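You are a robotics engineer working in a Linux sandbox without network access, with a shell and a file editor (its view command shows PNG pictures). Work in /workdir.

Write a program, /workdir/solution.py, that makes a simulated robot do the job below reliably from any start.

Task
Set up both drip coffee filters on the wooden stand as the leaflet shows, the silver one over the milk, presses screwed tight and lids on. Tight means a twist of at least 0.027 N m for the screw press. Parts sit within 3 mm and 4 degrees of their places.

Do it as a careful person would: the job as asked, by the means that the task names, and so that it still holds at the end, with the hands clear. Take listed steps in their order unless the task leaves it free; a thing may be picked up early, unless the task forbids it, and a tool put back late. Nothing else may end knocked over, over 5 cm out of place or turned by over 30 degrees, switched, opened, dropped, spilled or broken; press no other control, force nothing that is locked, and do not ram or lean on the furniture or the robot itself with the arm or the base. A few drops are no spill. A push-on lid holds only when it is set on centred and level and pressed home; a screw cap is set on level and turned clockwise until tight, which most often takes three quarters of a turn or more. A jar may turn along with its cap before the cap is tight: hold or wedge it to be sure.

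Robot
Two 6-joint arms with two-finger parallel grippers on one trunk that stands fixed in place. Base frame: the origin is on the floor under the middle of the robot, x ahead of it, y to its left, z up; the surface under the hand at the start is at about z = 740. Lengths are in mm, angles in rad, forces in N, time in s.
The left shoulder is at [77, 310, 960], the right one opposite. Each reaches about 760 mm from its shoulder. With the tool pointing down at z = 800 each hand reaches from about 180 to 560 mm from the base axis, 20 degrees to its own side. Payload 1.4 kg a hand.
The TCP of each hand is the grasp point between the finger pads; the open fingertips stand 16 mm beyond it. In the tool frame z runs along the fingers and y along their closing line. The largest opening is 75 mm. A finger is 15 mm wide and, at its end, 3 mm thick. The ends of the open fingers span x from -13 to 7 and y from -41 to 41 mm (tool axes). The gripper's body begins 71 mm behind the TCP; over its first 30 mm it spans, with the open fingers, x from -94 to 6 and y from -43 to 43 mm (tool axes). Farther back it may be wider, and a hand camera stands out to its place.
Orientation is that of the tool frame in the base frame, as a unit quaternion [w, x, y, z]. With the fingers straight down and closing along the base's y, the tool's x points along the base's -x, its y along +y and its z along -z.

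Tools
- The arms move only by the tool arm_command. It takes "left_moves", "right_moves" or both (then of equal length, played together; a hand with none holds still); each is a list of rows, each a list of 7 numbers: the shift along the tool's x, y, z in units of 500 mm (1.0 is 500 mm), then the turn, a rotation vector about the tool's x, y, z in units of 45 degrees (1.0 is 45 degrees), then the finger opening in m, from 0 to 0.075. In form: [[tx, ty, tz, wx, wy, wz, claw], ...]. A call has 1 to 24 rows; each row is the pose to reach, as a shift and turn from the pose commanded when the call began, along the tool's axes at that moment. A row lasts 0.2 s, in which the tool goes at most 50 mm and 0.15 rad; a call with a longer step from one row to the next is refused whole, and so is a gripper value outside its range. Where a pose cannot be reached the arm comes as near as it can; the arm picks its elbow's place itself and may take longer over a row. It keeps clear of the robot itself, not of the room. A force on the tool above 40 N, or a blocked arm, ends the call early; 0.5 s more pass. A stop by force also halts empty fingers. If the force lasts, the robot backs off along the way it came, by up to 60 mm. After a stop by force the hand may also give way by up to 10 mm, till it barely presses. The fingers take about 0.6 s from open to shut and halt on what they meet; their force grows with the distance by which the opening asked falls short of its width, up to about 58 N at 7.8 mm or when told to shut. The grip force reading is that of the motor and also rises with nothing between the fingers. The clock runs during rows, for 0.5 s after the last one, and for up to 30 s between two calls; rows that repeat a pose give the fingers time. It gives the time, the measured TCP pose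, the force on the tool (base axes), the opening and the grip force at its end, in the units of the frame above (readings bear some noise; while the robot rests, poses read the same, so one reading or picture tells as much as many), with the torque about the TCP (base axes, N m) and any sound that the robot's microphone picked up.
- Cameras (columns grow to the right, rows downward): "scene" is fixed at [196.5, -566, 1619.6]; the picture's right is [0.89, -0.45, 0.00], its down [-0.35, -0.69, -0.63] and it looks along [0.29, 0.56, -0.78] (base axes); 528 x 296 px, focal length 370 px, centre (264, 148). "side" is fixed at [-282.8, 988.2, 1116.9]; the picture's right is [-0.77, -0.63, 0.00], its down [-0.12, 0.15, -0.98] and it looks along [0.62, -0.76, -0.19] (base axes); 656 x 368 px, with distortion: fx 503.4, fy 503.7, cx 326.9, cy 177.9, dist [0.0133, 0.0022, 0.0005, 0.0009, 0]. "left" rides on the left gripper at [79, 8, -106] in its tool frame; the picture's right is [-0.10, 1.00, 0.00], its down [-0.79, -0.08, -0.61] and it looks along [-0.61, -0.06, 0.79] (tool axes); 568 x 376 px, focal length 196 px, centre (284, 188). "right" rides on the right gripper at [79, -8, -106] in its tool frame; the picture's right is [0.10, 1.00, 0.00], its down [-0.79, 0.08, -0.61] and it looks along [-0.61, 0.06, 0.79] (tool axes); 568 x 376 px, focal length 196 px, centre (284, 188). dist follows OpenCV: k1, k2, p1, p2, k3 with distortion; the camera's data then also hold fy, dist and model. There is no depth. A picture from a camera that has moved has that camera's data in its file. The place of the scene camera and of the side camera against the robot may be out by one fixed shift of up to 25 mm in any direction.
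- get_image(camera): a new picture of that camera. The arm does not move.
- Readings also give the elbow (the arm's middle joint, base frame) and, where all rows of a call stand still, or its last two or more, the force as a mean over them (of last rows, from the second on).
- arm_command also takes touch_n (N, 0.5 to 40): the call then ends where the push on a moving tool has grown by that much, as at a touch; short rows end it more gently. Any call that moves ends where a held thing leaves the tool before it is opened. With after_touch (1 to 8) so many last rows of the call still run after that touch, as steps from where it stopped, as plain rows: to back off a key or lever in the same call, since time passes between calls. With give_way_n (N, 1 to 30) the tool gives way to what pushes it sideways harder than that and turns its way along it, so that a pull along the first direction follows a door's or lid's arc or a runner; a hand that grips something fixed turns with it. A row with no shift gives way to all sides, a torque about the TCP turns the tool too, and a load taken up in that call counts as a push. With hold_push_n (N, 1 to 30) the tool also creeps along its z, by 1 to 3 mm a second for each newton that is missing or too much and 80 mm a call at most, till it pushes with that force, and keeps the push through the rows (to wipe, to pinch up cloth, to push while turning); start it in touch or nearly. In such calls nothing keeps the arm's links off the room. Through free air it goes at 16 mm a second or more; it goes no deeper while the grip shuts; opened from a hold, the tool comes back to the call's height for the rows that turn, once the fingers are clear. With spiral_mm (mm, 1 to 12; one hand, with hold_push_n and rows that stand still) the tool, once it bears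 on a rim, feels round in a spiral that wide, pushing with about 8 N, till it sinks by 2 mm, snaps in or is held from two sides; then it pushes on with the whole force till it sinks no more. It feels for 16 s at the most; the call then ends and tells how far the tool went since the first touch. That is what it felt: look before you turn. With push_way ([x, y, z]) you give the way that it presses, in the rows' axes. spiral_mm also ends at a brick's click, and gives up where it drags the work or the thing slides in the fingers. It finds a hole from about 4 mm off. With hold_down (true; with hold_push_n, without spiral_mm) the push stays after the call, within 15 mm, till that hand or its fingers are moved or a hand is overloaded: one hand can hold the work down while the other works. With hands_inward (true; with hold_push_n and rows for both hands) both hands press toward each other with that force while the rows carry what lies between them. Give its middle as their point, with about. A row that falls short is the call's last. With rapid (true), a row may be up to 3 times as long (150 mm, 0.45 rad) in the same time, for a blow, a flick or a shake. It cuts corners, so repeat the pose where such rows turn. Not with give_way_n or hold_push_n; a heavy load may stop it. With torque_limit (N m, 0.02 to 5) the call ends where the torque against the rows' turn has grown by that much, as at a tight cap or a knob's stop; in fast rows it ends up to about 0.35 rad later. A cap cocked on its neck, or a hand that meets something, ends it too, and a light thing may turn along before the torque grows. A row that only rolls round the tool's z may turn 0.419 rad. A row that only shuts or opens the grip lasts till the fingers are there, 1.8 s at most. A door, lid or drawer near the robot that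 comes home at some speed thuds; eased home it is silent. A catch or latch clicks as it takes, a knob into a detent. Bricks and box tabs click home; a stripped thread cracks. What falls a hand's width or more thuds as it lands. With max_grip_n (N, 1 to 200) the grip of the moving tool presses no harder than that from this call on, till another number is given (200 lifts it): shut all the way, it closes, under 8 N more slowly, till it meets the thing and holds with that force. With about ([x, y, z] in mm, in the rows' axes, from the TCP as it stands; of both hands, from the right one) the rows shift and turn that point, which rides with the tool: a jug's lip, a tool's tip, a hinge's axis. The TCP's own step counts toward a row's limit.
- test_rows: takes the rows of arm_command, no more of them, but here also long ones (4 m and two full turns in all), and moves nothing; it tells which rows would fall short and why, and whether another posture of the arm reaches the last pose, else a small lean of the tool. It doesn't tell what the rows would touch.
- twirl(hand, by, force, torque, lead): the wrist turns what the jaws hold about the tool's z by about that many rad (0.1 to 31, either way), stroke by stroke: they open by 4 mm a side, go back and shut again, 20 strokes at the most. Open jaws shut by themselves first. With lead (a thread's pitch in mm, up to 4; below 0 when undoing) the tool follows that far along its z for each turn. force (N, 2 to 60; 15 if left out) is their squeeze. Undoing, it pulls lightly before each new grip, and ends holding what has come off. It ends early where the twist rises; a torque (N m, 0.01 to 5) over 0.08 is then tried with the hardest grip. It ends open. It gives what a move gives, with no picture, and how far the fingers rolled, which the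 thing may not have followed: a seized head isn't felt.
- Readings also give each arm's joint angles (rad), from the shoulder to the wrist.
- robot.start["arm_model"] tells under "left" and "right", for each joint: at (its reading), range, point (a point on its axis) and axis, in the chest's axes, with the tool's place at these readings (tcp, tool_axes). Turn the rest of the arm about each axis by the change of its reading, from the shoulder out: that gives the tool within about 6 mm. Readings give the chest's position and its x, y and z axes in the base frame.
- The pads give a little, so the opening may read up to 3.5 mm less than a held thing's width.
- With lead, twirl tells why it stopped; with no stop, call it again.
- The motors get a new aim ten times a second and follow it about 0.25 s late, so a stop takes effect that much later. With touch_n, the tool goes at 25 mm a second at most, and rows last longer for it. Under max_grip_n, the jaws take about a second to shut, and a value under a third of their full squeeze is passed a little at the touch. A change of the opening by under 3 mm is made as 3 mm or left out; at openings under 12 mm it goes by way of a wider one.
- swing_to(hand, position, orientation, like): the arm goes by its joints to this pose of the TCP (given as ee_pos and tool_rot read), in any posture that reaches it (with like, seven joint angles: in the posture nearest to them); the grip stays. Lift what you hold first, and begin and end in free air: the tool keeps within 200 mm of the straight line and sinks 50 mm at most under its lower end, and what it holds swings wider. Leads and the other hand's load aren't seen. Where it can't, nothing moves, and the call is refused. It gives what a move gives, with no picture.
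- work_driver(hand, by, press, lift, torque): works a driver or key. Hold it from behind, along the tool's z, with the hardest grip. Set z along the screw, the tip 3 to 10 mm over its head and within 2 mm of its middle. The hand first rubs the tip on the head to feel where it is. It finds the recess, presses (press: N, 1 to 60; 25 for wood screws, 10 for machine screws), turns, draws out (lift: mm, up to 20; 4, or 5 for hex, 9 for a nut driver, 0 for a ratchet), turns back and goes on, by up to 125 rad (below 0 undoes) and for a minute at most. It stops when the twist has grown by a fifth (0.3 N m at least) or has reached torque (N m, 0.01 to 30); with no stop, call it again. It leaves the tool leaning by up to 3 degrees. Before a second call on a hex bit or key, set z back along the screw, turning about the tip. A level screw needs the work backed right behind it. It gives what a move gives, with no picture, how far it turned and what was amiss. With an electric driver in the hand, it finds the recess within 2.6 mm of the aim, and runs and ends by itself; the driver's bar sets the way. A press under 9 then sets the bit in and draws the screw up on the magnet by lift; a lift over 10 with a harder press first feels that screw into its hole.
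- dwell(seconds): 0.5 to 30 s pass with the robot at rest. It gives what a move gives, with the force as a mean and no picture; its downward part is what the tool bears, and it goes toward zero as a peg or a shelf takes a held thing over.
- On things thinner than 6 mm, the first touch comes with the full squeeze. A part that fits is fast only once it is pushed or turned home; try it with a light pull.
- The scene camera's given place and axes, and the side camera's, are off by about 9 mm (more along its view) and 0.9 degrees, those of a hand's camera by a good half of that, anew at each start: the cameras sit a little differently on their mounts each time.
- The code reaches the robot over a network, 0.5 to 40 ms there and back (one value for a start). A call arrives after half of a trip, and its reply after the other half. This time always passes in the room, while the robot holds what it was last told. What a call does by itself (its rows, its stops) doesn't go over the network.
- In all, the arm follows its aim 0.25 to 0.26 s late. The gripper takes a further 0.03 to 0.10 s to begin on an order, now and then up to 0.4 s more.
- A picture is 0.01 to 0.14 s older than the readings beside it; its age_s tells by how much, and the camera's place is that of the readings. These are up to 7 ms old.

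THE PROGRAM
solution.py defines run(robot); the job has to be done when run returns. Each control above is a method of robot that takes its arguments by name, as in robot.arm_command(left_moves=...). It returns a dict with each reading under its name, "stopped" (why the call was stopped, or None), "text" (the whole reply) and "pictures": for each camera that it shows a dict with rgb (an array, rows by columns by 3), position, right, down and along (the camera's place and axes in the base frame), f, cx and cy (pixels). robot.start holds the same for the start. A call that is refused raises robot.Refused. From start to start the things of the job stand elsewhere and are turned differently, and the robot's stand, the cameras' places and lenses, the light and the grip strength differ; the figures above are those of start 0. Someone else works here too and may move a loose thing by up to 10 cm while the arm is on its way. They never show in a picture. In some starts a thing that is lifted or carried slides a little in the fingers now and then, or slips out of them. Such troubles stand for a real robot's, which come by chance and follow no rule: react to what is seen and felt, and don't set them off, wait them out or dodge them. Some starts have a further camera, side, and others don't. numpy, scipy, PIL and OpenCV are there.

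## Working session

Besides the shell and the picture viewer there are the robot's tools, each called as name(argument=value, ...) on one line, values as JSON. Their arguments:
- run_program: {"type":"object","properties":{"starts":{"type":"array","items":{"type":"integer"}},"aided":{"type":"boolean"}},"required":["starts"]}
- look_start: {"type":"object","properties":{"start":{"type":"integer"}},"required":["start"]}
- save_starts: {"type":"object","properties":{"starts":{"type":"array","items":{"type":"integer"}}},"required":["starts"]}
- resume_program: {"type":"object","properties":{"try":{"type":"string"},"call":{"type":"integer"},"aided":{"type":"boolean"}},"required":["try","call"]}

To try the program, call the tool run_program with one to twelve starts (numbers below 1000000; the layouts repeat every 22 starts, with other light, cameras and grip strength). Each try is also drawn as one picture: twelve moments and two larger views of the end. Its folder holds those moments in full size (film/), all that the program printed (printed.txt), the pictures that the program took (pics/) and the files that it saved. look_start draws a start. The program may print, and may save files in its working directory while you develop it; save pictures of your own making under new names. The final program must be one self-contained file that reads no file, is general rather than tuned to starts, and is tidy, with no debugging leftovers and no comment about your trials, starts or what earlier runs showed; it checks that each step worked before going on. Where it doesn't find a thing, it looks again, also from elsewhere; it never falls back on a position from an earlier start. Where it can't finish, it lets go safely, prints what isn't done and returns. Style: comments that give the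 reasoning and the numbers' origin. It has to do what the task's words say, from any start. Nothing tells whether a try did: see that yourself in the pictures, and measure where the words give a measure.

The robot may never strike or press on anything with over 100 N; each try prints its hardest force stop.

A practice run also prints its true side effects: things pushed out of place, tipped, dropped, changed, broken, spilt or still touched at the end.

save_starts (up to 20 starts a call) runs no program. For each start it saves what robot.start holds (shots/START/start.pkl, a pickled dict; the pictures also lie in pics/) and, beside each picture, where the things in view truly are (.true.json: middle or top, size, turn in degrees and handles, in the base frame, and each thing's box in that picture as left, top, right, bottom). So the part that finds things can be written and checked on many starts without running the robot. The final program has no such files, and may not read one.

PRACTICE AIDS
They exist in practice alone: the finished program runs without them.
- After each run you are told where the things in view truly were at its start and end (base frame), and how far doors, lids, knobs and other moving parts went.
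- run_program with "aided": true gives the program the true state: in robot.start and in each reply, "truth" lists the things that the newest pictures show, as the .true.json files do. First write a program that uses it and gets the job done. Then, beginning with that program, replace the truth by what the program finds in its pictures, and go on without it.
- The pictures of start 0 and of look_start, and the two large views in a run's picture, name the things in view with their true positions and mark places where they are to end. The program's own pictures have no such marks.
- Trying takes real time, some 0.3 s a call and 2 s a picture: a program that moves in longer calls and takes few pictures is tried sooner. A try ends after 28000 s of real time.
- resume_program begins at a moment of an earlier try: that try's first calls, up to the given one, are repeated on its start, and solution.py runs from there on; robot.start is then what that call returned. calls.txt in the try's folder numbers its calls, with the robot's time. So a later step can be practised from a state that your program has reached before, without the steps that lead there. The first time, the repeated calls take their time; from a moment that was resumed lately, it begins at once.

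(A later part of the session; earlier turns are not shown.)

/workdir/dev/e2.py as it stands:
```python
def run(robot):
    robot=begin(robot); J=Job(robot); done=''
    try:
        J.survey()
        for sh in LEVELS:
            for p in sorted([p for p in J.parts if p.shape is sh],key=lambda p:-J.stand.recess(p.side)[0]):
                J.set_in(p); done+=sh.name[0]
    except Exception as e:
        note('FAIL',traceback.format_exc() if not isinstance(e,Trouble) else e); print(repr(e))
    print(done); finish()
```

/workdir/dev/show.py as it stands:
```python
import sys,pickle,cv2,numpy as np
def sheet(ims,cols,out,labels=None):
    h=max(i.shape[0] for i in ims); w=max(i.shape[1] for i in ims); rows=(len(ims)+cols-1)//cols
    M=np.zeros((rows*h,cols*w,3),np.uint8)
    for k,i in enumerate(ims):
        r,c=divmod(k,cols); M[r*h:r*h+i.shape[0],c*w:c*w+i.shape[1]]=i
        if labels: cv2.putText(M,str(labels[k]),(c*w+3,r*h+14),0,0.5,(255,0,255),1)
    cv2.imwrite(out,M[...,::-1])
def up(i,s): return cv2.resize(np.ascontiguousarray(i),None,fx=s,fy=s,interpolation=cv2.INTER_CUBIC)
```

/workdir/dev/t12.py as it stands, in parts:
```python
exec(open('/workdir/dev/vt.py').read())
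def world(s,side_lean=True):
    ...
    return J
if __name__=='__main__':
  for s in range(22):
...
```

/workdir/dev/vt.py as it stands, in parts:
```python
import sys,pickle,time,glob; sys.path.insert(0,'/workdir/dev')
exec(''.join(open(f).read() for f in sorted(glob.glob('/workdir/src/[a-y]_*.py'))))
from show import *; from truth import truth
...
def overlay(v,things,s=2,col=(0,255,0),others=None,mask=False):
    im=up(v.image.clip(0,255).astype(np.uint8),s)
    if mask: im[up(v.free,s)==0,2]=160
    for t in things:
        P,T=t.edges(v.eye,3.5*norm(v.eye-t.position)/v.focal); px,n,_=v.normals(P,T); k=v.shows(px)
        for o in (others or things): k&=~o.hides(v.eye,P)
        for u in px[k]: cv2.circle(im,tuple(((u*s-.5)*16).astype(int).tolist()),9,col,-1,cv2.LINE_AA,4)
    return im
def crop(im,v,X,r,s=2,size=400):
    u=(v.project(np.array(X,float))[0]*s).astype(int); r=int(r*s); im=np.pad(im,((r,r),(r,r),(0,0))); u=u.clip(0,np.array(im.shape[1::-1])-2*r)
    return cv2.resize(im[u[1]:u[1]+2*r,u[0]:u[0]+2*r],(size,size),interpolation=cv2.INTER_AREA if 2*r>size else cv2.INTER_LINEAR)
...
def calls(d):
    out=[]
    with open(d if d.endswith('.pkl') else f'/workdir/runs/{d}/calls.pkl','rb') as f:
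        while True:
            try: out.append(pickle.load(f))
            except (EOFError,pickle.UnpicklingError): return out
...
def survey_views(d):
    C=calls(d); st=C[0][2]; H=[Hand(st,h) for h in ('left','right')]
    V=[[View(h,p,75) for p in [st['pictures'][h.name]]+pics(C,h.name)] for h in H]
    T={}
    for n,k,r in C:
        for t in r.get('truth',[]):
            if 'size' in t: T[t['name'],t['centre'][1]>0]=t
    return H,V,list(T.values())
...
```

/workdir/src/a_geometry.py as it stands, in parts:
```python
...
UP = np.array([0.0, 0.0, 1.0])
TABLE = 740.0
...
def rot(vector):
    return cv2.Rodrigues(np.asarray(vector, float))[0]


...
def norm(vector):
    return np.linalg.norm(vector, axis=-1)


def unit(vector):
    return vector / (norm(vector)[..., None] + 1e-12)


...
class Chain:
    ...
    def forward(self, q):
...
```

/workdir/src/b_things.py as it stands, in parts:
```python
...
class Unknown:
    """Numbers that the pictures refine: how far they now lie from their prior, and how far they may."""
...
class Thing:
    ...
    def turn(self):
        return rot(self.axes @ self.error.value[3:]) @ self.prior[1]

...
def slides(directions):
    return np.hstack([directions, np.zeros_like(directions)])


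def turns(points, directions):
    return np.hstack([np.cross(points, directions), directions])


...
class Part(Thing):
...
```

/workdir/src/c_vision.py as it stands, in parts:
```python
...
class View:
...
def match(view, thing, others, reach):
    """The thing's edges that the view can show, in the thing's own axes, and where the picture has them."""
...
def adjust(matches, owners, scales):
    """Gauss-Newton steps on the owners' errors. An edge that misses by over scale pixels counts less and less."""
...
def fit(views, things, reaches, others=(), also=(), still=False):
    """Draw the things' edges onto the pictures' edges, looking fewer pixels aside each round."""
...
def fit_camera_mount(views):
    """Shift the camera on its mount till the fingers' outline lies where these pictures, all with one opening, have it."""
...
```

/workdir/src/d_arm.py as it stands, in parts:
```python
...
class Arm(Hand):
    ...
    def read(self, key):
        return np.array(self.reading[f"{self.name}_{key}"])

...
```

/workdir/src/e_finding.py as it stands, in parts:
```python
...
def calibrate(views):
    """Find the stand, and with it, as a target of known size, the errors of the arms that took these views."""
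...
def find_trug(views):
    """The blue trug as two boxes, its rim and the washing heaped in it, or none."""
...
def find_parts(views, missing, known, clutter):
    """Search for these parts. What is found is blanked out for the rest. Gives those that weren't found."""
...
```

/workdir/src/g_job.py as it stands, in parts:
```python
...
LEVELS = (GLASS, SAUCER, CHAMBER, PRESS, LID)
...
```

View /workdir/pics/a.png

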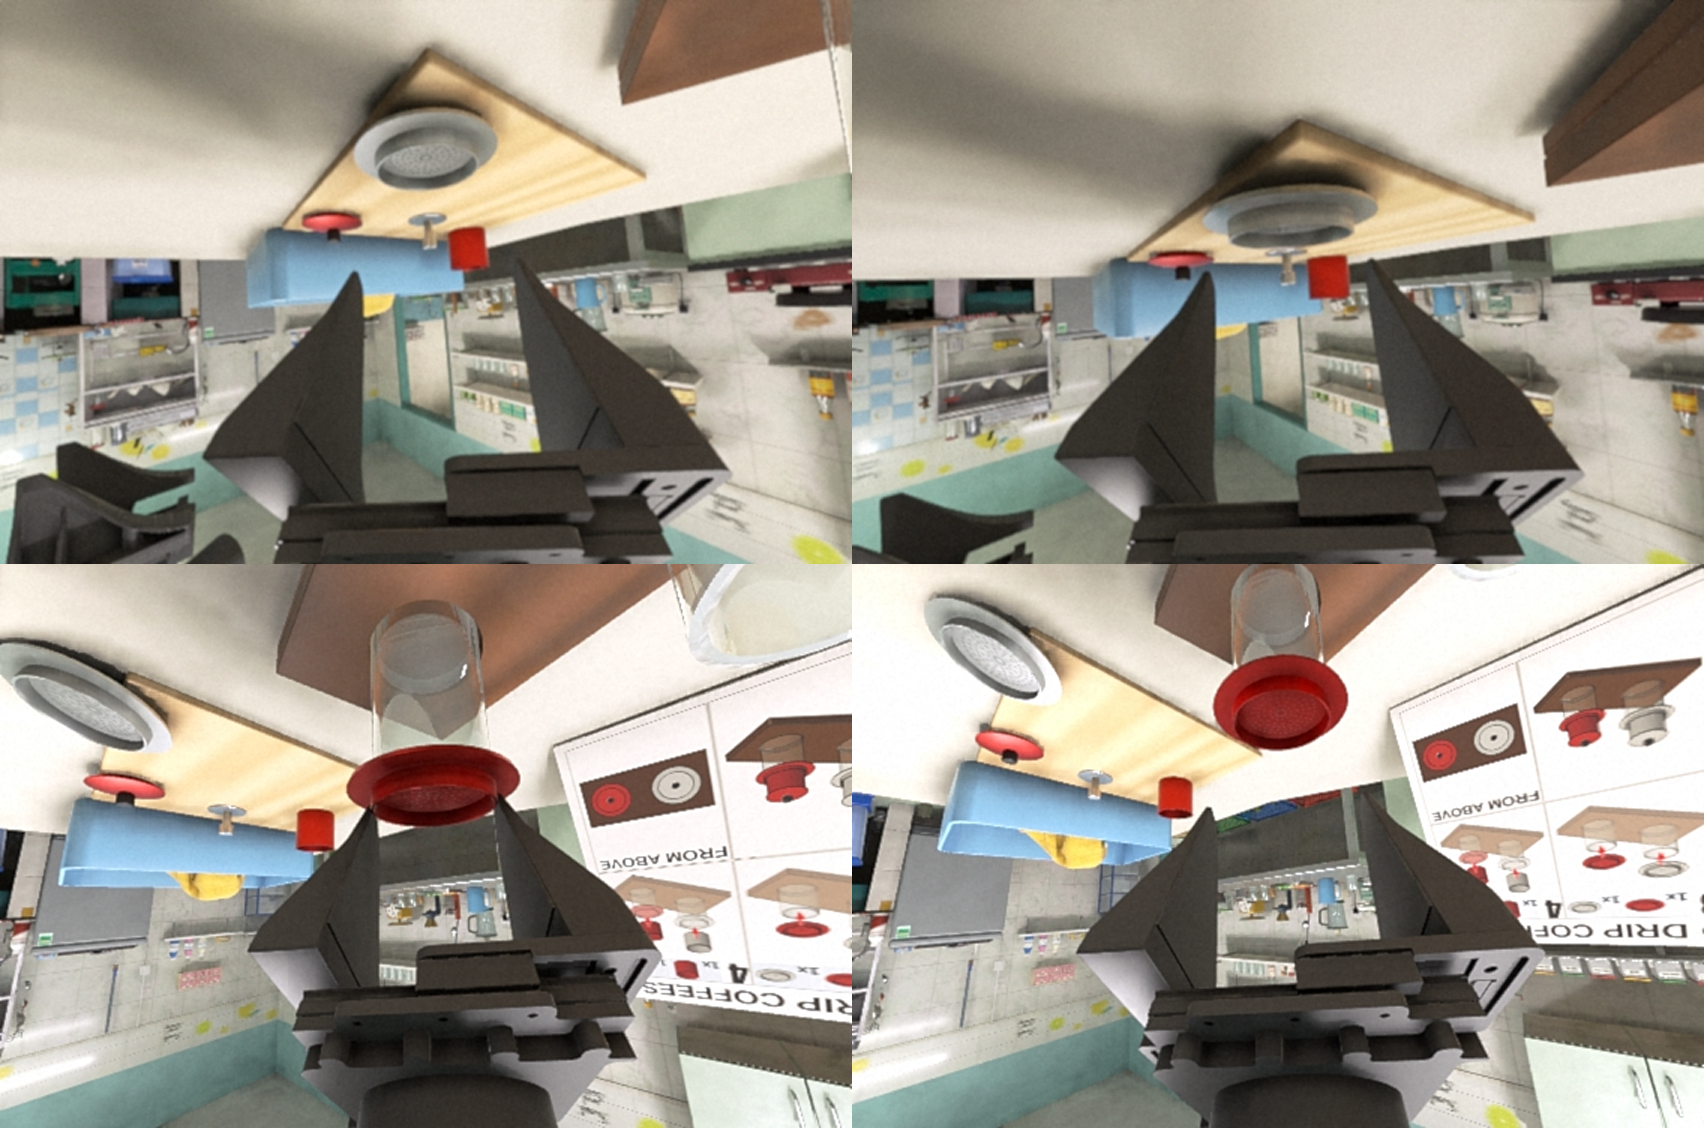

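```bash
cd /workdir && cat > dev/replay.py <<'EOF'
"""Replay a recorded run through the current code: replay(dir, hookfile, watch)"""
import sys,os,pickle,glob,tempfile
sys.path.insert(0,'/workdir/dev')
import vt
class End(BaseException): pass
class Fake:
    class Refused(Exception): pass
    def __init__(s,C): s.C=C; s.start=C[0][2]; s.i=0
    def __getattr__(s,name):
        def call(**kw):
            if s.i+1>=len(s.C) or s.C[s.i+1][0]!=name: raise End(f'diverged at {s.i+1} {name}')
            s.i+=1; return s.C[s.i][2]
        return call
def load(hooks=('hook.py','e2.py')):
    os.chdir(tempfile.mkdtemp()); ns={'__name__':'sol'}
    import types; m=types.ModuleType('sol'); sys.modules['sol']=m; ns=m.__dict__
    exec(''.join(open(f).read() for f in sorted(glob.glob('/workdir/src/[a-y]_*.py'))+['/workdir/dev/'+h for h in hooks]),ns)
    ns['pickle']=types.SimpleNamespace(dump=lambda *a:None)
    return m
def replay(d,watch=None,hooks=('hook.py','e2.py'),patch=None):
    m=load(hooks); R=Fake(vt.calls(d)); old=m.note
    if patch: patch(m)
    def note(*a):
        old(*a)
        if watch: watch(m,R.i,*a)
    m.note=note
    try: m.run(R)
    except End as e: print(e)
    return m,open('log.txt').read()
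EOF
cat > dev/t13.py <<'EOF'
from replay import *
from vt import *
ims=[]
def patch(m):
    old=m.Arm.look
    def look(s): s.last=old(s); return s.last
    m.Arm.look=look
def watch(m,i,kind,*a):
    if kind in('sight','seated') and i in W:
        v=a[0].last; ims.append(crop(overlay(v,[a[1]]+(a[3][:-1] if kind=='seated' else []),4),v,a[1].position+a[1].axis*8,75,4,600))
W=(96,98); replay('018_start13',watch,patch=patch)
W=(107,); replay('018_start14',watch,patch=patch)
sheet(ims,3,'/workdir/pics/a.png')
EOF
cd dev && time python t13.py
```

```text
Lost("the silver filter's saucer isn't where it was")
gg
Trouble("the red filter's saucer doesn't sit right")
gg
real	0m30.081s
user	0m30.019s
sys	0m0.301s
```

View /workdir/pics/a.png

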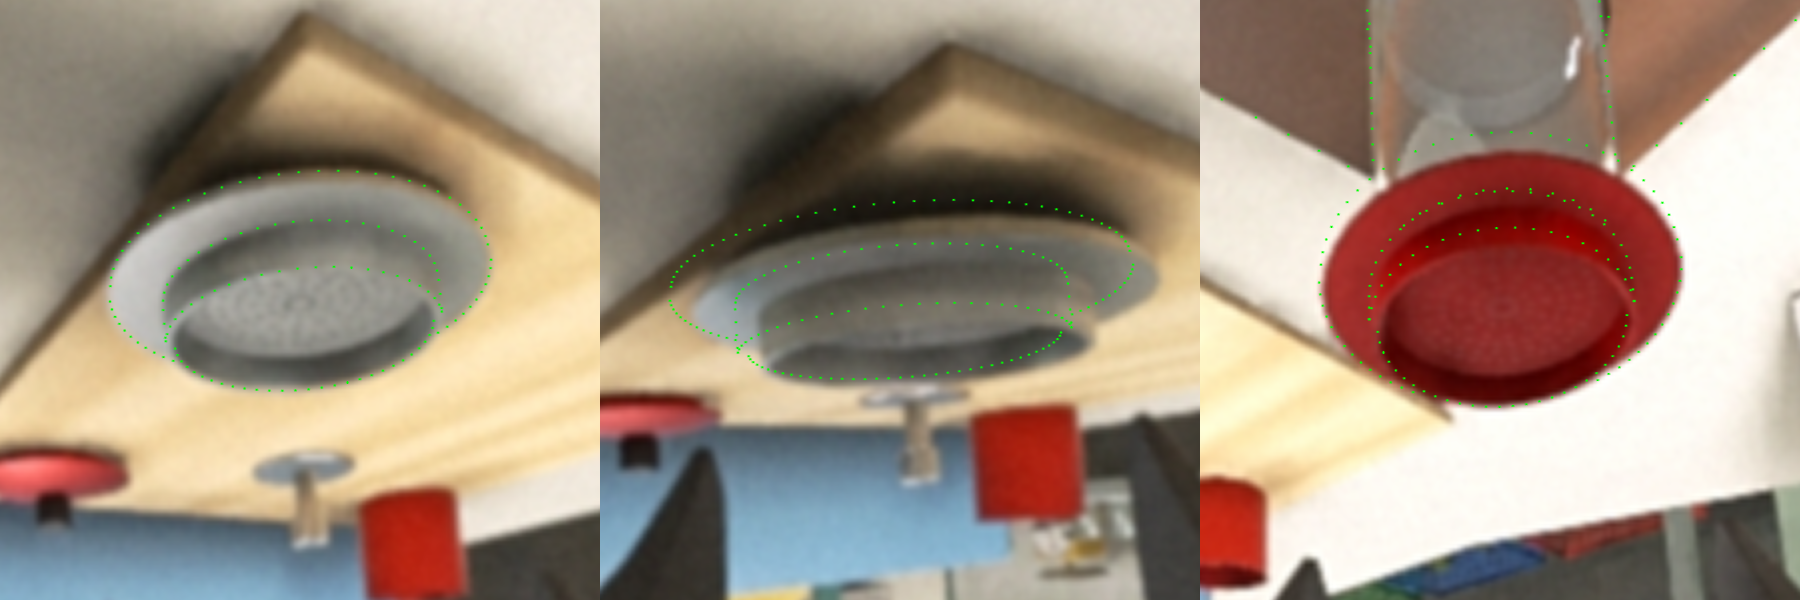

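```bash
cd /workdir/dev && cat > t13.py <<'EOF'
from vt import *
np.set_printoptions(precision=3)
C=calls('018_start13')
for i in range(92,99):
    n,k,r=C[i]
    if n=='arm_command': print(i,len(k.get('left_moves',k.get('right_moves'))),r['time_s'],r['left_ee_pos'],r['left_joint angles'],r['left_contact_force'],r['left_wrist_torque'])
    else:
        p=r['pictures']['left']; print(i,p['position'],p['age_s'],[ (t['name'],t['centre'],t['tilt']) for t in r['truth'] if 'saucer' in t['name'] or 'glass' in t['name'] or 'tumbler' in t['name']])
print(C[95][1]['left_moves'][-4:])
EOF
python t13.py; ls ../runs/018_start13 ../runs/018_start13/film
```

```text
../runs/018_start13:
calls.pkl
calls.txt
data.pkl
film
film.png
log.txt
pics
printed.txt
solution.py

../runs/018_start13/film:
00_0s.png
01_13s.png
02_25s.png
03_38s.png
04_50s.png
05_73s.png
06_80s.png
07_94s.png
08_109s.png
09_121s.png
10_137s.png
11_145s.pngTraceback (most recent call last):
  File "/workdir/dev/t13.py", line 8, in <module>
    p=r['pictures']['left']; print(i,p['position'],p['age_s'],[ (t['name'],t['centre'],t['tilt']) for t in r['truth'] if 'saucer' in t['name'] or 'glass' in t['name'] or 'tumbler' in t['name']])
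      ~~~~~~~~~~~~~^^^^^^^^
KeyError: 'left'
```

```bash
cd /workdir/dev && sed -i 's/range(92,99)/range(93,99)/' t13.py && python t13.py
```

```text
93 18 137.4 [271.1, 461.9, 957.2] [-0.559, 0.106, 0.0, 1.803, 1.222, 1.58, -0.576] [0.1, -1.0, 0.3] [0.0, -0.04, 0.01]
94 24 142.8 [452.5, -150.9, 845.2] [0.859, 0.82, 0.0, 1.428, 0.017, 1.576, -0.03] [0.1, 1.3, 0.7] [0.01, 0.0, -0.02]
95 2 143.7 [453.5, -152.0, 841.3] [0.859, 0.831, 0.0, 1.428, 0.003, 1.576, -0.03] [-0.7, 0.3, 0.3] [-0.02, -0.02, -0.03]
96 [373.6 -45.4 848.3] 0.039 [('glass of condensed milk', [562.0, 86.0, 792.0], 0), ('silver filter saucer', [480.0, -178.0, 756.0], 0), ('empty coffee tumbler', [499.0, -17.0, 792.0], 0), ('red filter saucer', [486.0, 252.0, 756.0], 0)]
97 6 145.5 [469.7, -170.8, 797.6] [0.852, 1.0, 0.0, 1.311, -0.068, 1.555, -0.019] [-2.0, 1.2, -0.3] [0.02, -0.02, 0.01]
98 [390.6 -63.7 801.7] 0.025 [('glass of condensed milk', [562.0, 86.0, 792.0], 0), ('silver filter saucer', [480.0, -178.0, 756.0], 0), ('empty coffee tumbler', [499.0, -17.0, 792.0], 0), ('red filter saucer', [486.0, 252.0, 756.0], 0)]
[[0.007909263129690515, -0.0002819351440159232, 0.006558611586007191, 7.184712885725885e-14, 1.867226183200848e-13, -2.8332439445184104e-14, 0.072], [0.007909263129690515, -0.0002819351440159232, 0.006558611586007191, 7.184712885725885e-14, 1.867226183200848e-13, -2.8332439445184104e-14, 0.072]]
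```

View /workdir/runs/018_start13/film/11_145s.png

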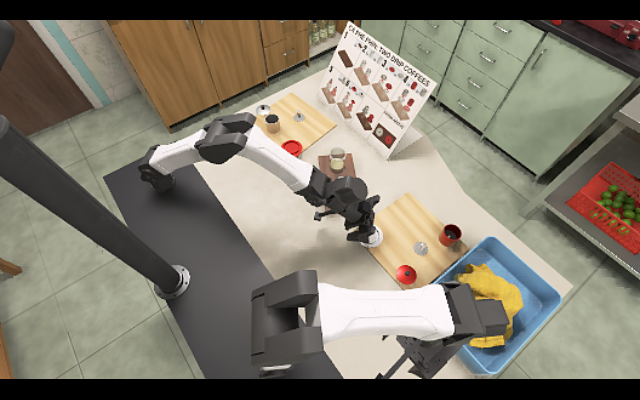

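```bash
cd /workdir/dev && cat > t14.py <<'EOF'
from vt import *
np.set_printoptions(precision=1)
for d in ['018_start12','018_start13','018_start14']+['016_start%d'%i for i in range(6)]:
    H,V,T=survey_views(d); V=[v[:11 if d<'018x' and d>'018' else 10] for v in V]
    for v in V: fit_camera_mount(v)
    views=V[0]+V[1]; stand=calibrate(views)
    parts=[Part('p%d'%i,sh) for sh in LEVELS for i in range(2)]
    find_parts(views,parts,[stand],find_trug(views))
    for v in views: v.error.spread=np.array([.008,.004,.004,.008,.008,.008])
    fit(views,[stand]+parts,(4,3,2,2),also=H+views)
    for vs in V:
        q=np.array([v.q for v in vs]); e=np.array([v.error.value for v in vs])*1e3; way=np.sign(np.diff(q,axis=0)); e=e[1:]
        out=[]
        for j in range(6):
            A=np.c_[way[:,j],np.ones(len(e))]; c=np.linalg.lstsq(A,e[:,j],rcond=None)[0]; out.append('%+.1f~%.1f'%(c[0],np.std(e[:,j]-A@c)))
        print(d,vs[0].hand.name,' '.join(out))
EOF
time python t14.py
```

```text
018_start12 left -1.3~2.3 +0.2~0.8 -0.1~0.5 +0.0~1.5 -0.1~3.4 -0.1~1.1
018_start12 right -2.2~1.5 +0.2~0.9 -0.3~0.4 -0.2~1.1 -1.4~5.0 -1.0~1.3
018_start13 left -2.0~1.7 +0.3~1.4 +0.1~0.7 -0.6~1.1 -1.3~3.1 +0.3~1.2
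018_start13 right -1.9~2.3 -0.1~1.3 +0.0~0.7 -0.1~1.9 -0.7~4.3 +0.4~1.6
018_start14 left -2.1~2.3 -0.2~1.3 +0.2~1.0 +0.3~1.5 -0.1~3.3 +0.1~1.3
018_start14 right -2.5~2.4 +0.2~0.7 +0.0~0.5 -0.2~1.3 +0.1~6.0 -0.7~1.8
016_start0 left -2.2~1.3 +0.2~1.4 +0.1~0.7 -1.1~0.8 -0.8~4.3 -0.6~1.6
016_start0 right -2.1~1.7 +0.4~1.8 +0.2~0.6 -0.4~0.9 -1.1~3.7 -0.9~1.7
016_start1 left -1.6~2.0 +0.5~1.3 +0.2~0.8 +0.2~0.9 +0.1~2.1 +1.3~1.8
016_start1 right -1.9~1.1 +0.1~0.9 +0.2~0.4 -0.2~1.1 -1.0~4.9 +0.1~3.0
016_start2 left -1.2~2.2 +0.7~1.1 +0.1~0.4 -0.4~1.2 -0.1~3.5 -0.2~1.0
016_start2 right -2.7~2.9 +0.2~1.0 -0.2~0.7 +1.7~1.7 +0.1~4.3 -2.2~1.8
016_start3 left -1.3~2.7 +1.1~1.2 +0.1~0.6 -1.5~0.9 +0.1~2.8 +0.6~1.8
016_start3 right -1.5~2.5 -0.1~1.8 +0.4~0.7 +0.2~0.8 -1.0~4.0 -0.7~1.1
016_start4 left -2.2~1.4 +0.3~2.0 +0.3~0.8 -0.0~1.8 -0.7~3.0 -1.0~1.6
016_start4 right -1.0~1.7 +0.6~2.4 -0.0~0.7 +0.2~1.6 -0.3~5.8 -1.0~2.9
016_start5 left -1.5~1.5 +0.6~1.0 +0.3~0.5 -0.3~0.7 -1.1~2.7 +0.1~1.5
016_start5 right -1.9~0.9 +0.2~1.0 -0.1~0.5 -1.0~0.5 -1.4~2.2 -0.5~1.3
real	1m46.238s
user	1m46.384s
sys	0m0.594s
```

```bash
cd /workdir/dev && cat > t14.py <<'EOF'
from vt import *
np.set_printoptions(precision=1)
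out=[]
for d in ['018_start12','018_start13','018_start14']+['016_start%d'%i for i in range(11)]:
    H,V,T=survey_views(d); V=[v[:11 if d<'018x' and d>'018' else 10] for v in V]
    for v in V: fit_camera_mount(v)
    views=V[0]+V[1]; stand=calibrate(views)
    parts=[Part('p%d'%i,sh) for sh in LEVELS for i in range(2)]
    find_parts(views,parts,[stand],find_trug(views))
    for v in views: v.error.spread=np.array([.008,.004,.004,.008,.008,.008])
    fit(views,[stand]+parts,(4,3,2,2),also=H+views)
    for vs in V:
        q=np.array([v.q for v in vs]); e=np.array([v.error.value for v in vs])*1e3; tq=[]
        for v in vs:
            p,t,pts,ax=v.hand.forward(v.q); tq.append(np.cross(ax,p+t@[0,0,-90]-pts)[:,2]*-1)
        out.append((d,vs[0].hand.name,q,e,np.array(tq)))
pickle.dump(out,open('play.pkl','wb'))
EOF
time python t14.py; cat > t15.py <<'EOF'
from vt import *
D=pickle.load(open('play.pkl','rb'))
for hand in('left','right'):
    E=[d for d in D if d[1]==hand and d[0].startswith('016')]
    q=np.mean([d[2] for d in E],0); e=np.array([d[3] for d in E]); tq=np.mean([d[4] for d in E],0)
    for i in range(len(q)): print(hand[0],i,'dq',np.sign(q[i]-q[i-1])[[0,4,5]],'e',e[:,i].mean(0),'sd',e[:,i].std(0),'tq',tq[i,3:5], 'q4 %.2f'%q[i,4])
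EOF
python t15.py
```

```text
l 0 dq [-1.  1.  1.] e [-4.3 -1.1 -1.1 -0.7 -5.9 -3.5] sd [1.3 0.6 0.5 1.5 1.9 1.7] tq [-36.7 -22. ] q4 1.58
l 1 dq [ 1. -1.  1.] e [-3.6 -2.  -0.5  1.7 -2.4  0.5] sd [1.1 0.4 0.5 0.7 1.1 1. ] tq [23.6  0.6] q4 1.53
l 2 dq [-1. -1. -1.] e [-0.5  0.7 -0.5 -0.1 -3.1  0.2] sd [0.8 1.2 0.6 1.5 1.6 1.6] tq [17.8 -4. ] q4 1.26
l 3 dq [1. 1. 1.] e [-2.3  0.1 -0.1  0.9 -1.9  1.3] sd [1.2 0.8 0.6 1.1 1.3 1.3] tq [50.6  1.5] q4 1.54
l 4 dq [-1.  1.  1.] e [ 2.2 -0.7 -0.5 -0.5 -2.2  0.1] sd [1.5 0.7 0.5 0.8 0.7 0.7] tq [-16.    1.3] q4 1.57
l 5 dq [1. 1. 1.] e [ 0.4  0.4  0.4 -1.   1.8  1.4] sd [2.  1.1 0.5 1.6 1.3 1.7] tq [17.  7.] q4 1.91
l 6 dq [-1. -1. -1.] e [3.7 1.1 0.6 0.2 1.8 1.1] sd [1.3 0.9 0.4 1.5 1.6 1.4] tq [50.8 -0.1] q4 1.67
l 7 dq [ 1. -1. -1.] e [-2.   0.5  0.  -0.3  4.9  0.9] sd [1.4 1.1 0.7 1.2 1.9 1.7] tq [-2.8 -7.8] q4 1.46
l 8 dq [1. 1. 1.] e [-0.3  2.5  0.5 -0.1  2.4 -1.9] sd [1.6 0.9 0.8 1.5 1.5 2.1] tq [64.6 -4.5] q4 1.84
l 9 dq [-1. -1. -1.] e [ 2.3 -0.1  0.2 -0.3  4.3  0.3] sd [1.6 0.7 0.5 1.1 2.1 1.6] tq [14.2 -5.2] q4 1.20
r 0 dq [-1.  1.  1.] e [-4.7 -0.8 -1.1 -1.5 -7.7 -2.8] sd [1.2 0.7 0.5 1.  3.5 2.6] tq [-38.1 -23.9] q4 1.58
r 1 dq [ 1. -1.  1.] e [-3.8 -1.6 -0.1  1.2 -3.5  0.1] sd [1.5 0.6 0.3 0.7 1.1 1.2] tq [20.4 -1.7] q4 1.53
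r 2 dq [-1. -1. -1.] e [-0.8 -0.3 -0.7  0.5 -4.8  1.4] sd [1.7 0.8 0.4 1.4 2.3 1.1] tq [15.6 -6.2] q4 1.27
r 3 dq [1. 1. 1.] e [-1.9 -0.5 -0.3  1.2 -1.4  2.2] sd [1.1 0.9 0.3 1.  1.4 1.4] tq [48.2 -0.5] q4 1.54
r 4 dq [-1.  1.  1.] e [ 1.6 -1.  -0.6 -0.5 -3.2  0.1] sd [1.2 0.7 0.4 0.7 1.6 1.2] tq [-19.6  -1.1] q4 1.57
r 5 dq [1. 1. 1.] e [-0.8  0.4  0.3 -0.2  1.7  0.1] sd [0.8 0.5 0.2 1.1 2.1 1.1] tq [12.7  5. ] q4 1.91
r 6 dq [-1. -1. -1.] e [3.9 1.6 0.4 0.1 2.6 0.5] sd [1.3 0.5 0.5 1.  1.1 1.3] tq [47.4 -2. ] q4 1.67
r 7 dq [ 1. -1. -1.] e [-1.6  0.   0.8  0.3  7.5  0.8] sd [1.5 0.8 0.3 1.2 1.7 1.1] tq [ -5.2 -10.2] q4 1.47
r 8 dq [1. 1. 1.] e [-1.2  3.2  0.7 -0.5  3.1 -4.3] sd [1.  1.  0.9 1.1 1.6 2.2] tq [61.7 -6.3] q4 1.83
r 9 dq [-1. -1. -1.] e [ 3.2  0.4 -0.1 -0.3  5.8  1.6] sd [2.1 0.6 0.4 1.8 1.7 1.7] tq [11.7 -7.3] q4 1.20
real	2m41.409s
user	2m42.006s
sys	0m0.719s
```

```bash
cd /workdir/dev && cat > t14.py <<'EOF'
from vt import *
out=[]
for d in sys.argv[2:]:
    H,V,T=survey_views(d); V=[v[:11 if d.startswith('018') else 10] for v in V]
    if d.startswith('018'):
        T={}
        for n,k,r in calls(d)[:43]:
            for t in r.get('truth',[]):
                if 'size' in t: T[t['name'],t['centre'][1]>0]=t
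        T=list(T.values())
    for v in V: fit_camera_mount(v)
    views=V[0]+V[1]; stand=calibrate(views)
    parts=[Part('p%d'%i,sh) for sh in LEVELS for i in range(2)]
    find_parts(views,parts,[stand],find_trug(views))
    for v in views: v.error.spread=np.array([.008,.004,.004,.008,.008,.008])
    things=[stand]+parts
    fit(views,things,(4,3,2,2),also=H+views)
    M=[(v,t,*match(v,t,things,2)) for v in views for t in things]; M=[m for m in M if len(m[2])]
    for v in views: v.image=v.free=v.field=None
    out.append((d,H,V,things,M,T))
pickle.dump(out,open(sys.argv[1],'wb'))
EOF
(OMP_NUM_THREADS=1 python t14.py m1.pkl 018_start1{2,3,4} 016_start{0,1,2,3} & OMP_NUM_THREADS=1 python t14.py m2.pkl 016_start{4,5,6,7,8,9,10}; wait)
cat > t15.py <<'EOF'
from vt import *
# generic numeric bundle adjustment with optional extra terms
from scipy.optimize import least_squares
def run(terms,verbose=False):
    D=pickle.load(open('m1.pkl','rb'))+pickle.load(open('m2.pkl','rb')); res=[]; X=[]; PE=[]
    for d,H,V,things,M,T in D:
        names=[t for t in terms]
        for h,vs in zip(H,V):
            n=sum(TERMS[t][0] for t in names); sp=np.concatenate([h.error.spread]+[[TERMS[t][1]]*TERMS[t][0] for t in names]); val=np.concatenate([h.error.value,np.zeros(n)])
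            h.error=Unknown(sp); h.error.value=val
            for i,v in enumerate(vs):
                v.way=np.sign(v.q-vs[i-1].q)*(i>0); v.error.spread=np.array([0.003,0.002,0.002,0.003,0.003,0.003])
        def update(s):
            h=s.hand; val=h.error.value; q=s.q+s.error.value+val[:6]
            p,t,pts,ax=h.chain.forward(q); p=p+val[6:9]; pts=pts+val[6:9]
            jt=turns(pts,ax); ex=np.vstack([np.zeros((0,6))]+[TERMS[k][2](s,p,t,pts,ax,jt) for k in names]); tw=val[15:]@ex
            R=rot(tw[3:]); p=p+tw[:3]+np.cross(tw[3:],p); t=R@t
            s.position,s.tool=p,t; s.eye=p+t@(h.mount[0]+h.mount_shift+val[9:12]); s.look=t@rot(val[12:15])@h.mount[1]
            s.joint_twists=jt; s.hand_twists=np.vstack([jt,slides(np.eye(3)),slides(t.T),turns(s.eye,t.T),ex])
        View.update=update
        views=V[0]+V[1]
        for v in views: v.update()
        adjust(M,things+H+views,[1,.5,.5,.5])
        res.append(np.array([v.error.value for v in views])); X+= [h.error.value[15:] for h in H]
        st=things[0]; t=[t for t in T if 'stand' in t['name']]
        if t:
            t=t[0]; dd=(t['yaw']-np.degrees(np.arctan2(st.turn[1,0],st.turn[0,0]))+90)%180-90; P=[];Q=[]
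            for p in things[1:]:
                m=rot(UP*np.radians(dd))@(p.position+p.axis*p.shape.height/2-st.position)+[*t['centre'][:2],TABLE]; c=min([np.array(u['centre'],float) for u in T],key=lambda c:norm(c-m))
                if norm(c-m)<12: P.append(m);Q.append(c)
            P=np.array(P);Q=np.array(Q); a=(P-P.mean(0))[:,:2]@[1,1j]; b=(Q-Q.mean(0))[:,:2]@[1,1j]; k=(a*b.conj()).sum()/(abs(b)**2).sum()
            PE.append([(abs(k)-1)*100,np.sqrt(np.mean(abs(a-b*k/abs(k))**2)),(P-Q)[:,2].mean(),(P-Q)[:,2].std()])
    r=np.vstack(res)*1e3; X=np.array(X); np.set_printoptions(precision=2)
    print(terms,'view rms',np.sqrt((r**2).mean(0)),'scale%,xy,z,zsd',np.mean(PE,0)); print('     L',X[::2].mean(0)*1e3,'R',X[1::2].mean(0)*1e3,'sd',X[::2].std(0)*1e3)
def tq(p,t,pts,ax): return -np.cross(ax,p+t@[0,0,-90]-pts)[:,2]
TERMS={'play':(6,.004,lambda s,p,t,pts,ax,jt: -jt*s.way[:,None]),
 'tilt':(2,.02,lambda s,p,t,pts,ax,jt: turns(pts[[0,0]],np.eye(3)[:2])),
 'gain':(6,.02,lambda s,p,t,pts,ax,jt: jt*(s.q-[0,.6,1.5,.5,1.57,0])[:,None]),
 'flex':(4,.02,lambda s,p,t,pts,ax,jt: (jt*tq(p,t,pts,ax)[:,None]/np.array([1,400,300,100,100,1])[:,None])[1:5]),
 'tool':(3,10,lambda s,p,t,pts,ax,jt: slides(t.T)),
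 'link':(3,10,lambda s,p,t,pts,ax,jt: slides(np.array([unit(pts[2]-pts[1]),unit(pts[3]-pts[2]),ax[1]]))),
 'skew':(2,.02,lambda s,p,t,pts,ax,jt: turns(pts[[1,3]],np.array([np.cross(ax[1],UP),unit(pts[3]-pts[2])]))),
}
for terms in ([],['play'],['play','tilt'],['play','gain'],['play','flex'],['play','tool'],['play','link'],['play','skew']): run(terms)
EOF
time python t15.py
```

```text
[] view rms [2.04 0.96 0.63 0.9  2.62 1.22] scale%,xy,z,zsd [0.67 2.23 0.92 0.89]
     L [] R [] sd []
['play'] view rms [1.08 0.86 0.57 0.81 2.49 1.21] scale%,xy,z,zsd [0.66 2.18 0.92 0.87]
     L [ 2.02 -0.38 -0.45  0.41  1.17  0.24] R [ 2.17 -0.13 -0.32  0.44  1.67  0.45] sd [0.3  0.38 0.65 0.9  0.42 0.42]
['play', 'tilt'] view rms [1.07 0.66 0.43 0.73 0.77 0.74] scale%,xy,z,zsd [0.58 1.95 1.04 0.65]
     L [  1.97  -0.26  -0.34   0.47   0.59   0.26   2.11 -10.77] R [  2.06  -0.01  -0.15   0.55   0.7    0.53  -2.73 -16.41] sd [0.3  0.37 0.61 0.82 0.36 0.38 3.09 3.22]
['play', 'gain'] view rms [0.87 0.78 0.48 0.68 2.53 1.08] scale%,xy,z,zsd [0.67 2.21 0.91 0.87]
     L [ 2.24 -0.16 -0.33  0.16  1.11  0.6   4.04  5.59  0.49 -2.89 -1.6   1.6 ] R [ 2.45 -0.07 -0.28  0.16  1.57  0.52  3.52  1.83 -0.77 -2.77 -1.2   0.33] sd [0.31 0.47 0.75 0.77 0.41 0.31 1.06 4.57 3.34 2.71 2.37 1.9 ]
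['play', 'flex'] view rms [0.92 0.68 0.49 0.67 2.33 1.33] scale%,xy,z,zsd [0.71 2.35 0.82 0.88]
     L [ 2.11  0.02 -0.4   0.28  1.38  0.26 12.69 -6.76  2.64  2.29] R [ 2.28  0.27 -0.13  0.49  1.84  0.48 12.51 -4.53  1.74  2.2 ] sd [0.28 0.38 0.72 0.66 0.4  0.4  2.41 3.92 2.69 3.03]
['play', 'tool'] view rms [0.98 0.78 0.6  0.91 2.45 1.12] scale%,xy,z,zsd [0.67 2.22 0.92 0.87]
     L [   2.09   -0.48   -0.35    0.88    1.03    0.41 1249.73  344.33  950.36] R [   2.19   -0.25   -0.36    0.98    1.64    0.51 1090.96 -217.48 1580.89] sd [  0.26   0.4    0.51   0.74   0.49   0.31 862.73 455.52 533.63]
['play', 'link'] view rms [0.82 0.74 0.56 0.85 2.46 1.41] scale%,xy,z,zsd [0.73 2.42 0.84 0.89]
     L [   2.28   -0.23   -0.04    0.61    1.49    0.34 1813.97 2584.3   -35.72] R [   2.46   -0.09    0.09    0.86    1.94    0.58  615.85 2772.52  253.44] sd [   0.25    0.39    0.72    1.05    0.44    0.39 1404.51  983.98  763.81]
['play', 'skew'] view rms [1.13 0.85 0.59 0.83 2.48 1.18] scale%,xy,z,zsd [0.66 2.21 0.92 0.87]
     L [ 1.97 -0.38 -0.42  0.43  1.22  0.28 -3.44  1.4 ] R [ 2.14 -0.14 -0.32  0.43  1.69  0.52  1.3   0.23] sd [0.35 0.39 0.65 0.88 0.41 0.38 2.6  1.61]
real	0m10.443s
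user	0m10.460s
sys	0m0.108s
```

```bash
cd /workdir/dev && sed -i "s/^for terms in .*/TERMS['yaw']=(1,.01,lambda s,p,t,pts,ax,jt: jt[:1]*(s.q[0]))\nfor terms in (['tilt'],['tilt','play','gain'],['tilt','play','flex'],['tilt','play','tool'],['tilt','play','link'],['tilt','play','yaw'],['tilt','play','yaw','flex']): run(terms)/" t15.py && python t15.py | cut -c1-260
```

```text
['tilt'] view rms [2.01 0.74 0.48 0.86 0.84 0.87] scale%,xy,z,zsd [0.59 1.98 1.05 0.65]
     L [  2.16 -11.18] R [ -2.89 -16.75] sd [3.07 3.27]
['tilt', 'play', 'gain'] view rms [0.86 0.59 0.33 0.62 0.75 0.9 ] scale%,xy,z,zsd [0.59 1.99 1.03 0.65]
     L [  1.53 -11.12   2.16  -0.09  -0.34   0.28   0.55   0.88   4.01   4.    -2.2   -3.12  -1.78   2.44] R [ -2.22 -16.85   2.32  -0.    -0.21   0.21   0.62   0.92   3.77   0.02  -4.05  -4.12  -2.08   1.5 ] sd [3.02 3.21 0.3  0.42 0.67 0.65 0.34 0.32 0.98 3.
['tilt', 'play', 'flex'] view rms [0.86 0.46 0.31 0.57 0.59 0.63] scale%,xy,z,zsd [0.64 2.12 0.94 0.65]
     L [  0.89 -12.26   2.06   0.18  -0.28   0.35   0.78   0.35  14.84  -6.04   2.26   0.33] R [ -1.33 -17.75   2.19   0.47   0.13   0.5    0.94   0.63  16.07  -4.07   2.33   0.34] sd [3.19 3.35 0.29 0.35 0.69 0.6  0.37 0.36 2.63 3.11 2.38 2.03]
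['tilt', 'play', 'tool'] view rms [0.96 0.59 0.44 0.81 0.77 0.65] scale%,xy,z,zsd [0.59 1.99 1.03 0.66]
     L [   2.38  -10.3     2.05   -0.34   -0.22    0.91    0.47    0.41 1117.73  261.02  769.99] R [  -2.95  -16.07    2.07   -0.09   -0.17    0.91    0.7     0.56  696.87  -70.35 1011.53] sd [  3.11   3.25   0.27   0.37   0.44   0.61   0.38   0.3  796.09 458.
['tilt', 'play', 'link'] view rms [0.78 0.57 0.44 0.76 0.82 0.74] scale%,xy,z,zsd [0.66 2.21 0.94 0.65]
     L [   2.55  -11.66    2.25   -0.1     0.14    0.84    0.9     0.38 1526.54 2975.46  367.49] R [  -3.17  -17.15    2.39    0.05    0.35    1.21    1.03    0.68  163.52 3458.78 -637.22] sd [   3.1     3.29    0.26    0.38    0.66    1.01    0.4     0.37 132
['tilt', 'play', 'yaw'] view rms [0.8  0.67 0.44 0.74 0.83 0.89] scale%,xy,z,zsd [0.59 1.98 1.03 0.65]
     L [  2.07 -10.74   2.18  -0.3   -0.34   0.5    0.59   0.27   2.51] R [ -2.63 -16.43   2.31  -0.06  -0.16   0.56   0.69   0.54   2.93] sd [3.1  3.23 0.29 0.37 0.61 0.84 0.36 0.39 0.79]
['tilt', 'play', 'yaw', 'flex'] view rms [0.78 0.45 0.3  0.57 0.6  0.65] scale%,xy,z,zsd [0.64 2.13 0.94 0.65]
     L [  0.88 -12.23   2.13   0.16  -0.27   0.35   0.77   0.35   0.96  14.52  -5.5    2.15   0.24] R [ -1.29 -17.73   2.3    0.43   0.15   0.5    0.92   0.63   1.42  15.59  -3.22   2.15   0.22] sd [3.2  3.35 0.28 0.34 0.7  0.61 0.36 0.37 0.82 2.68 3.12 2.32 2
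```

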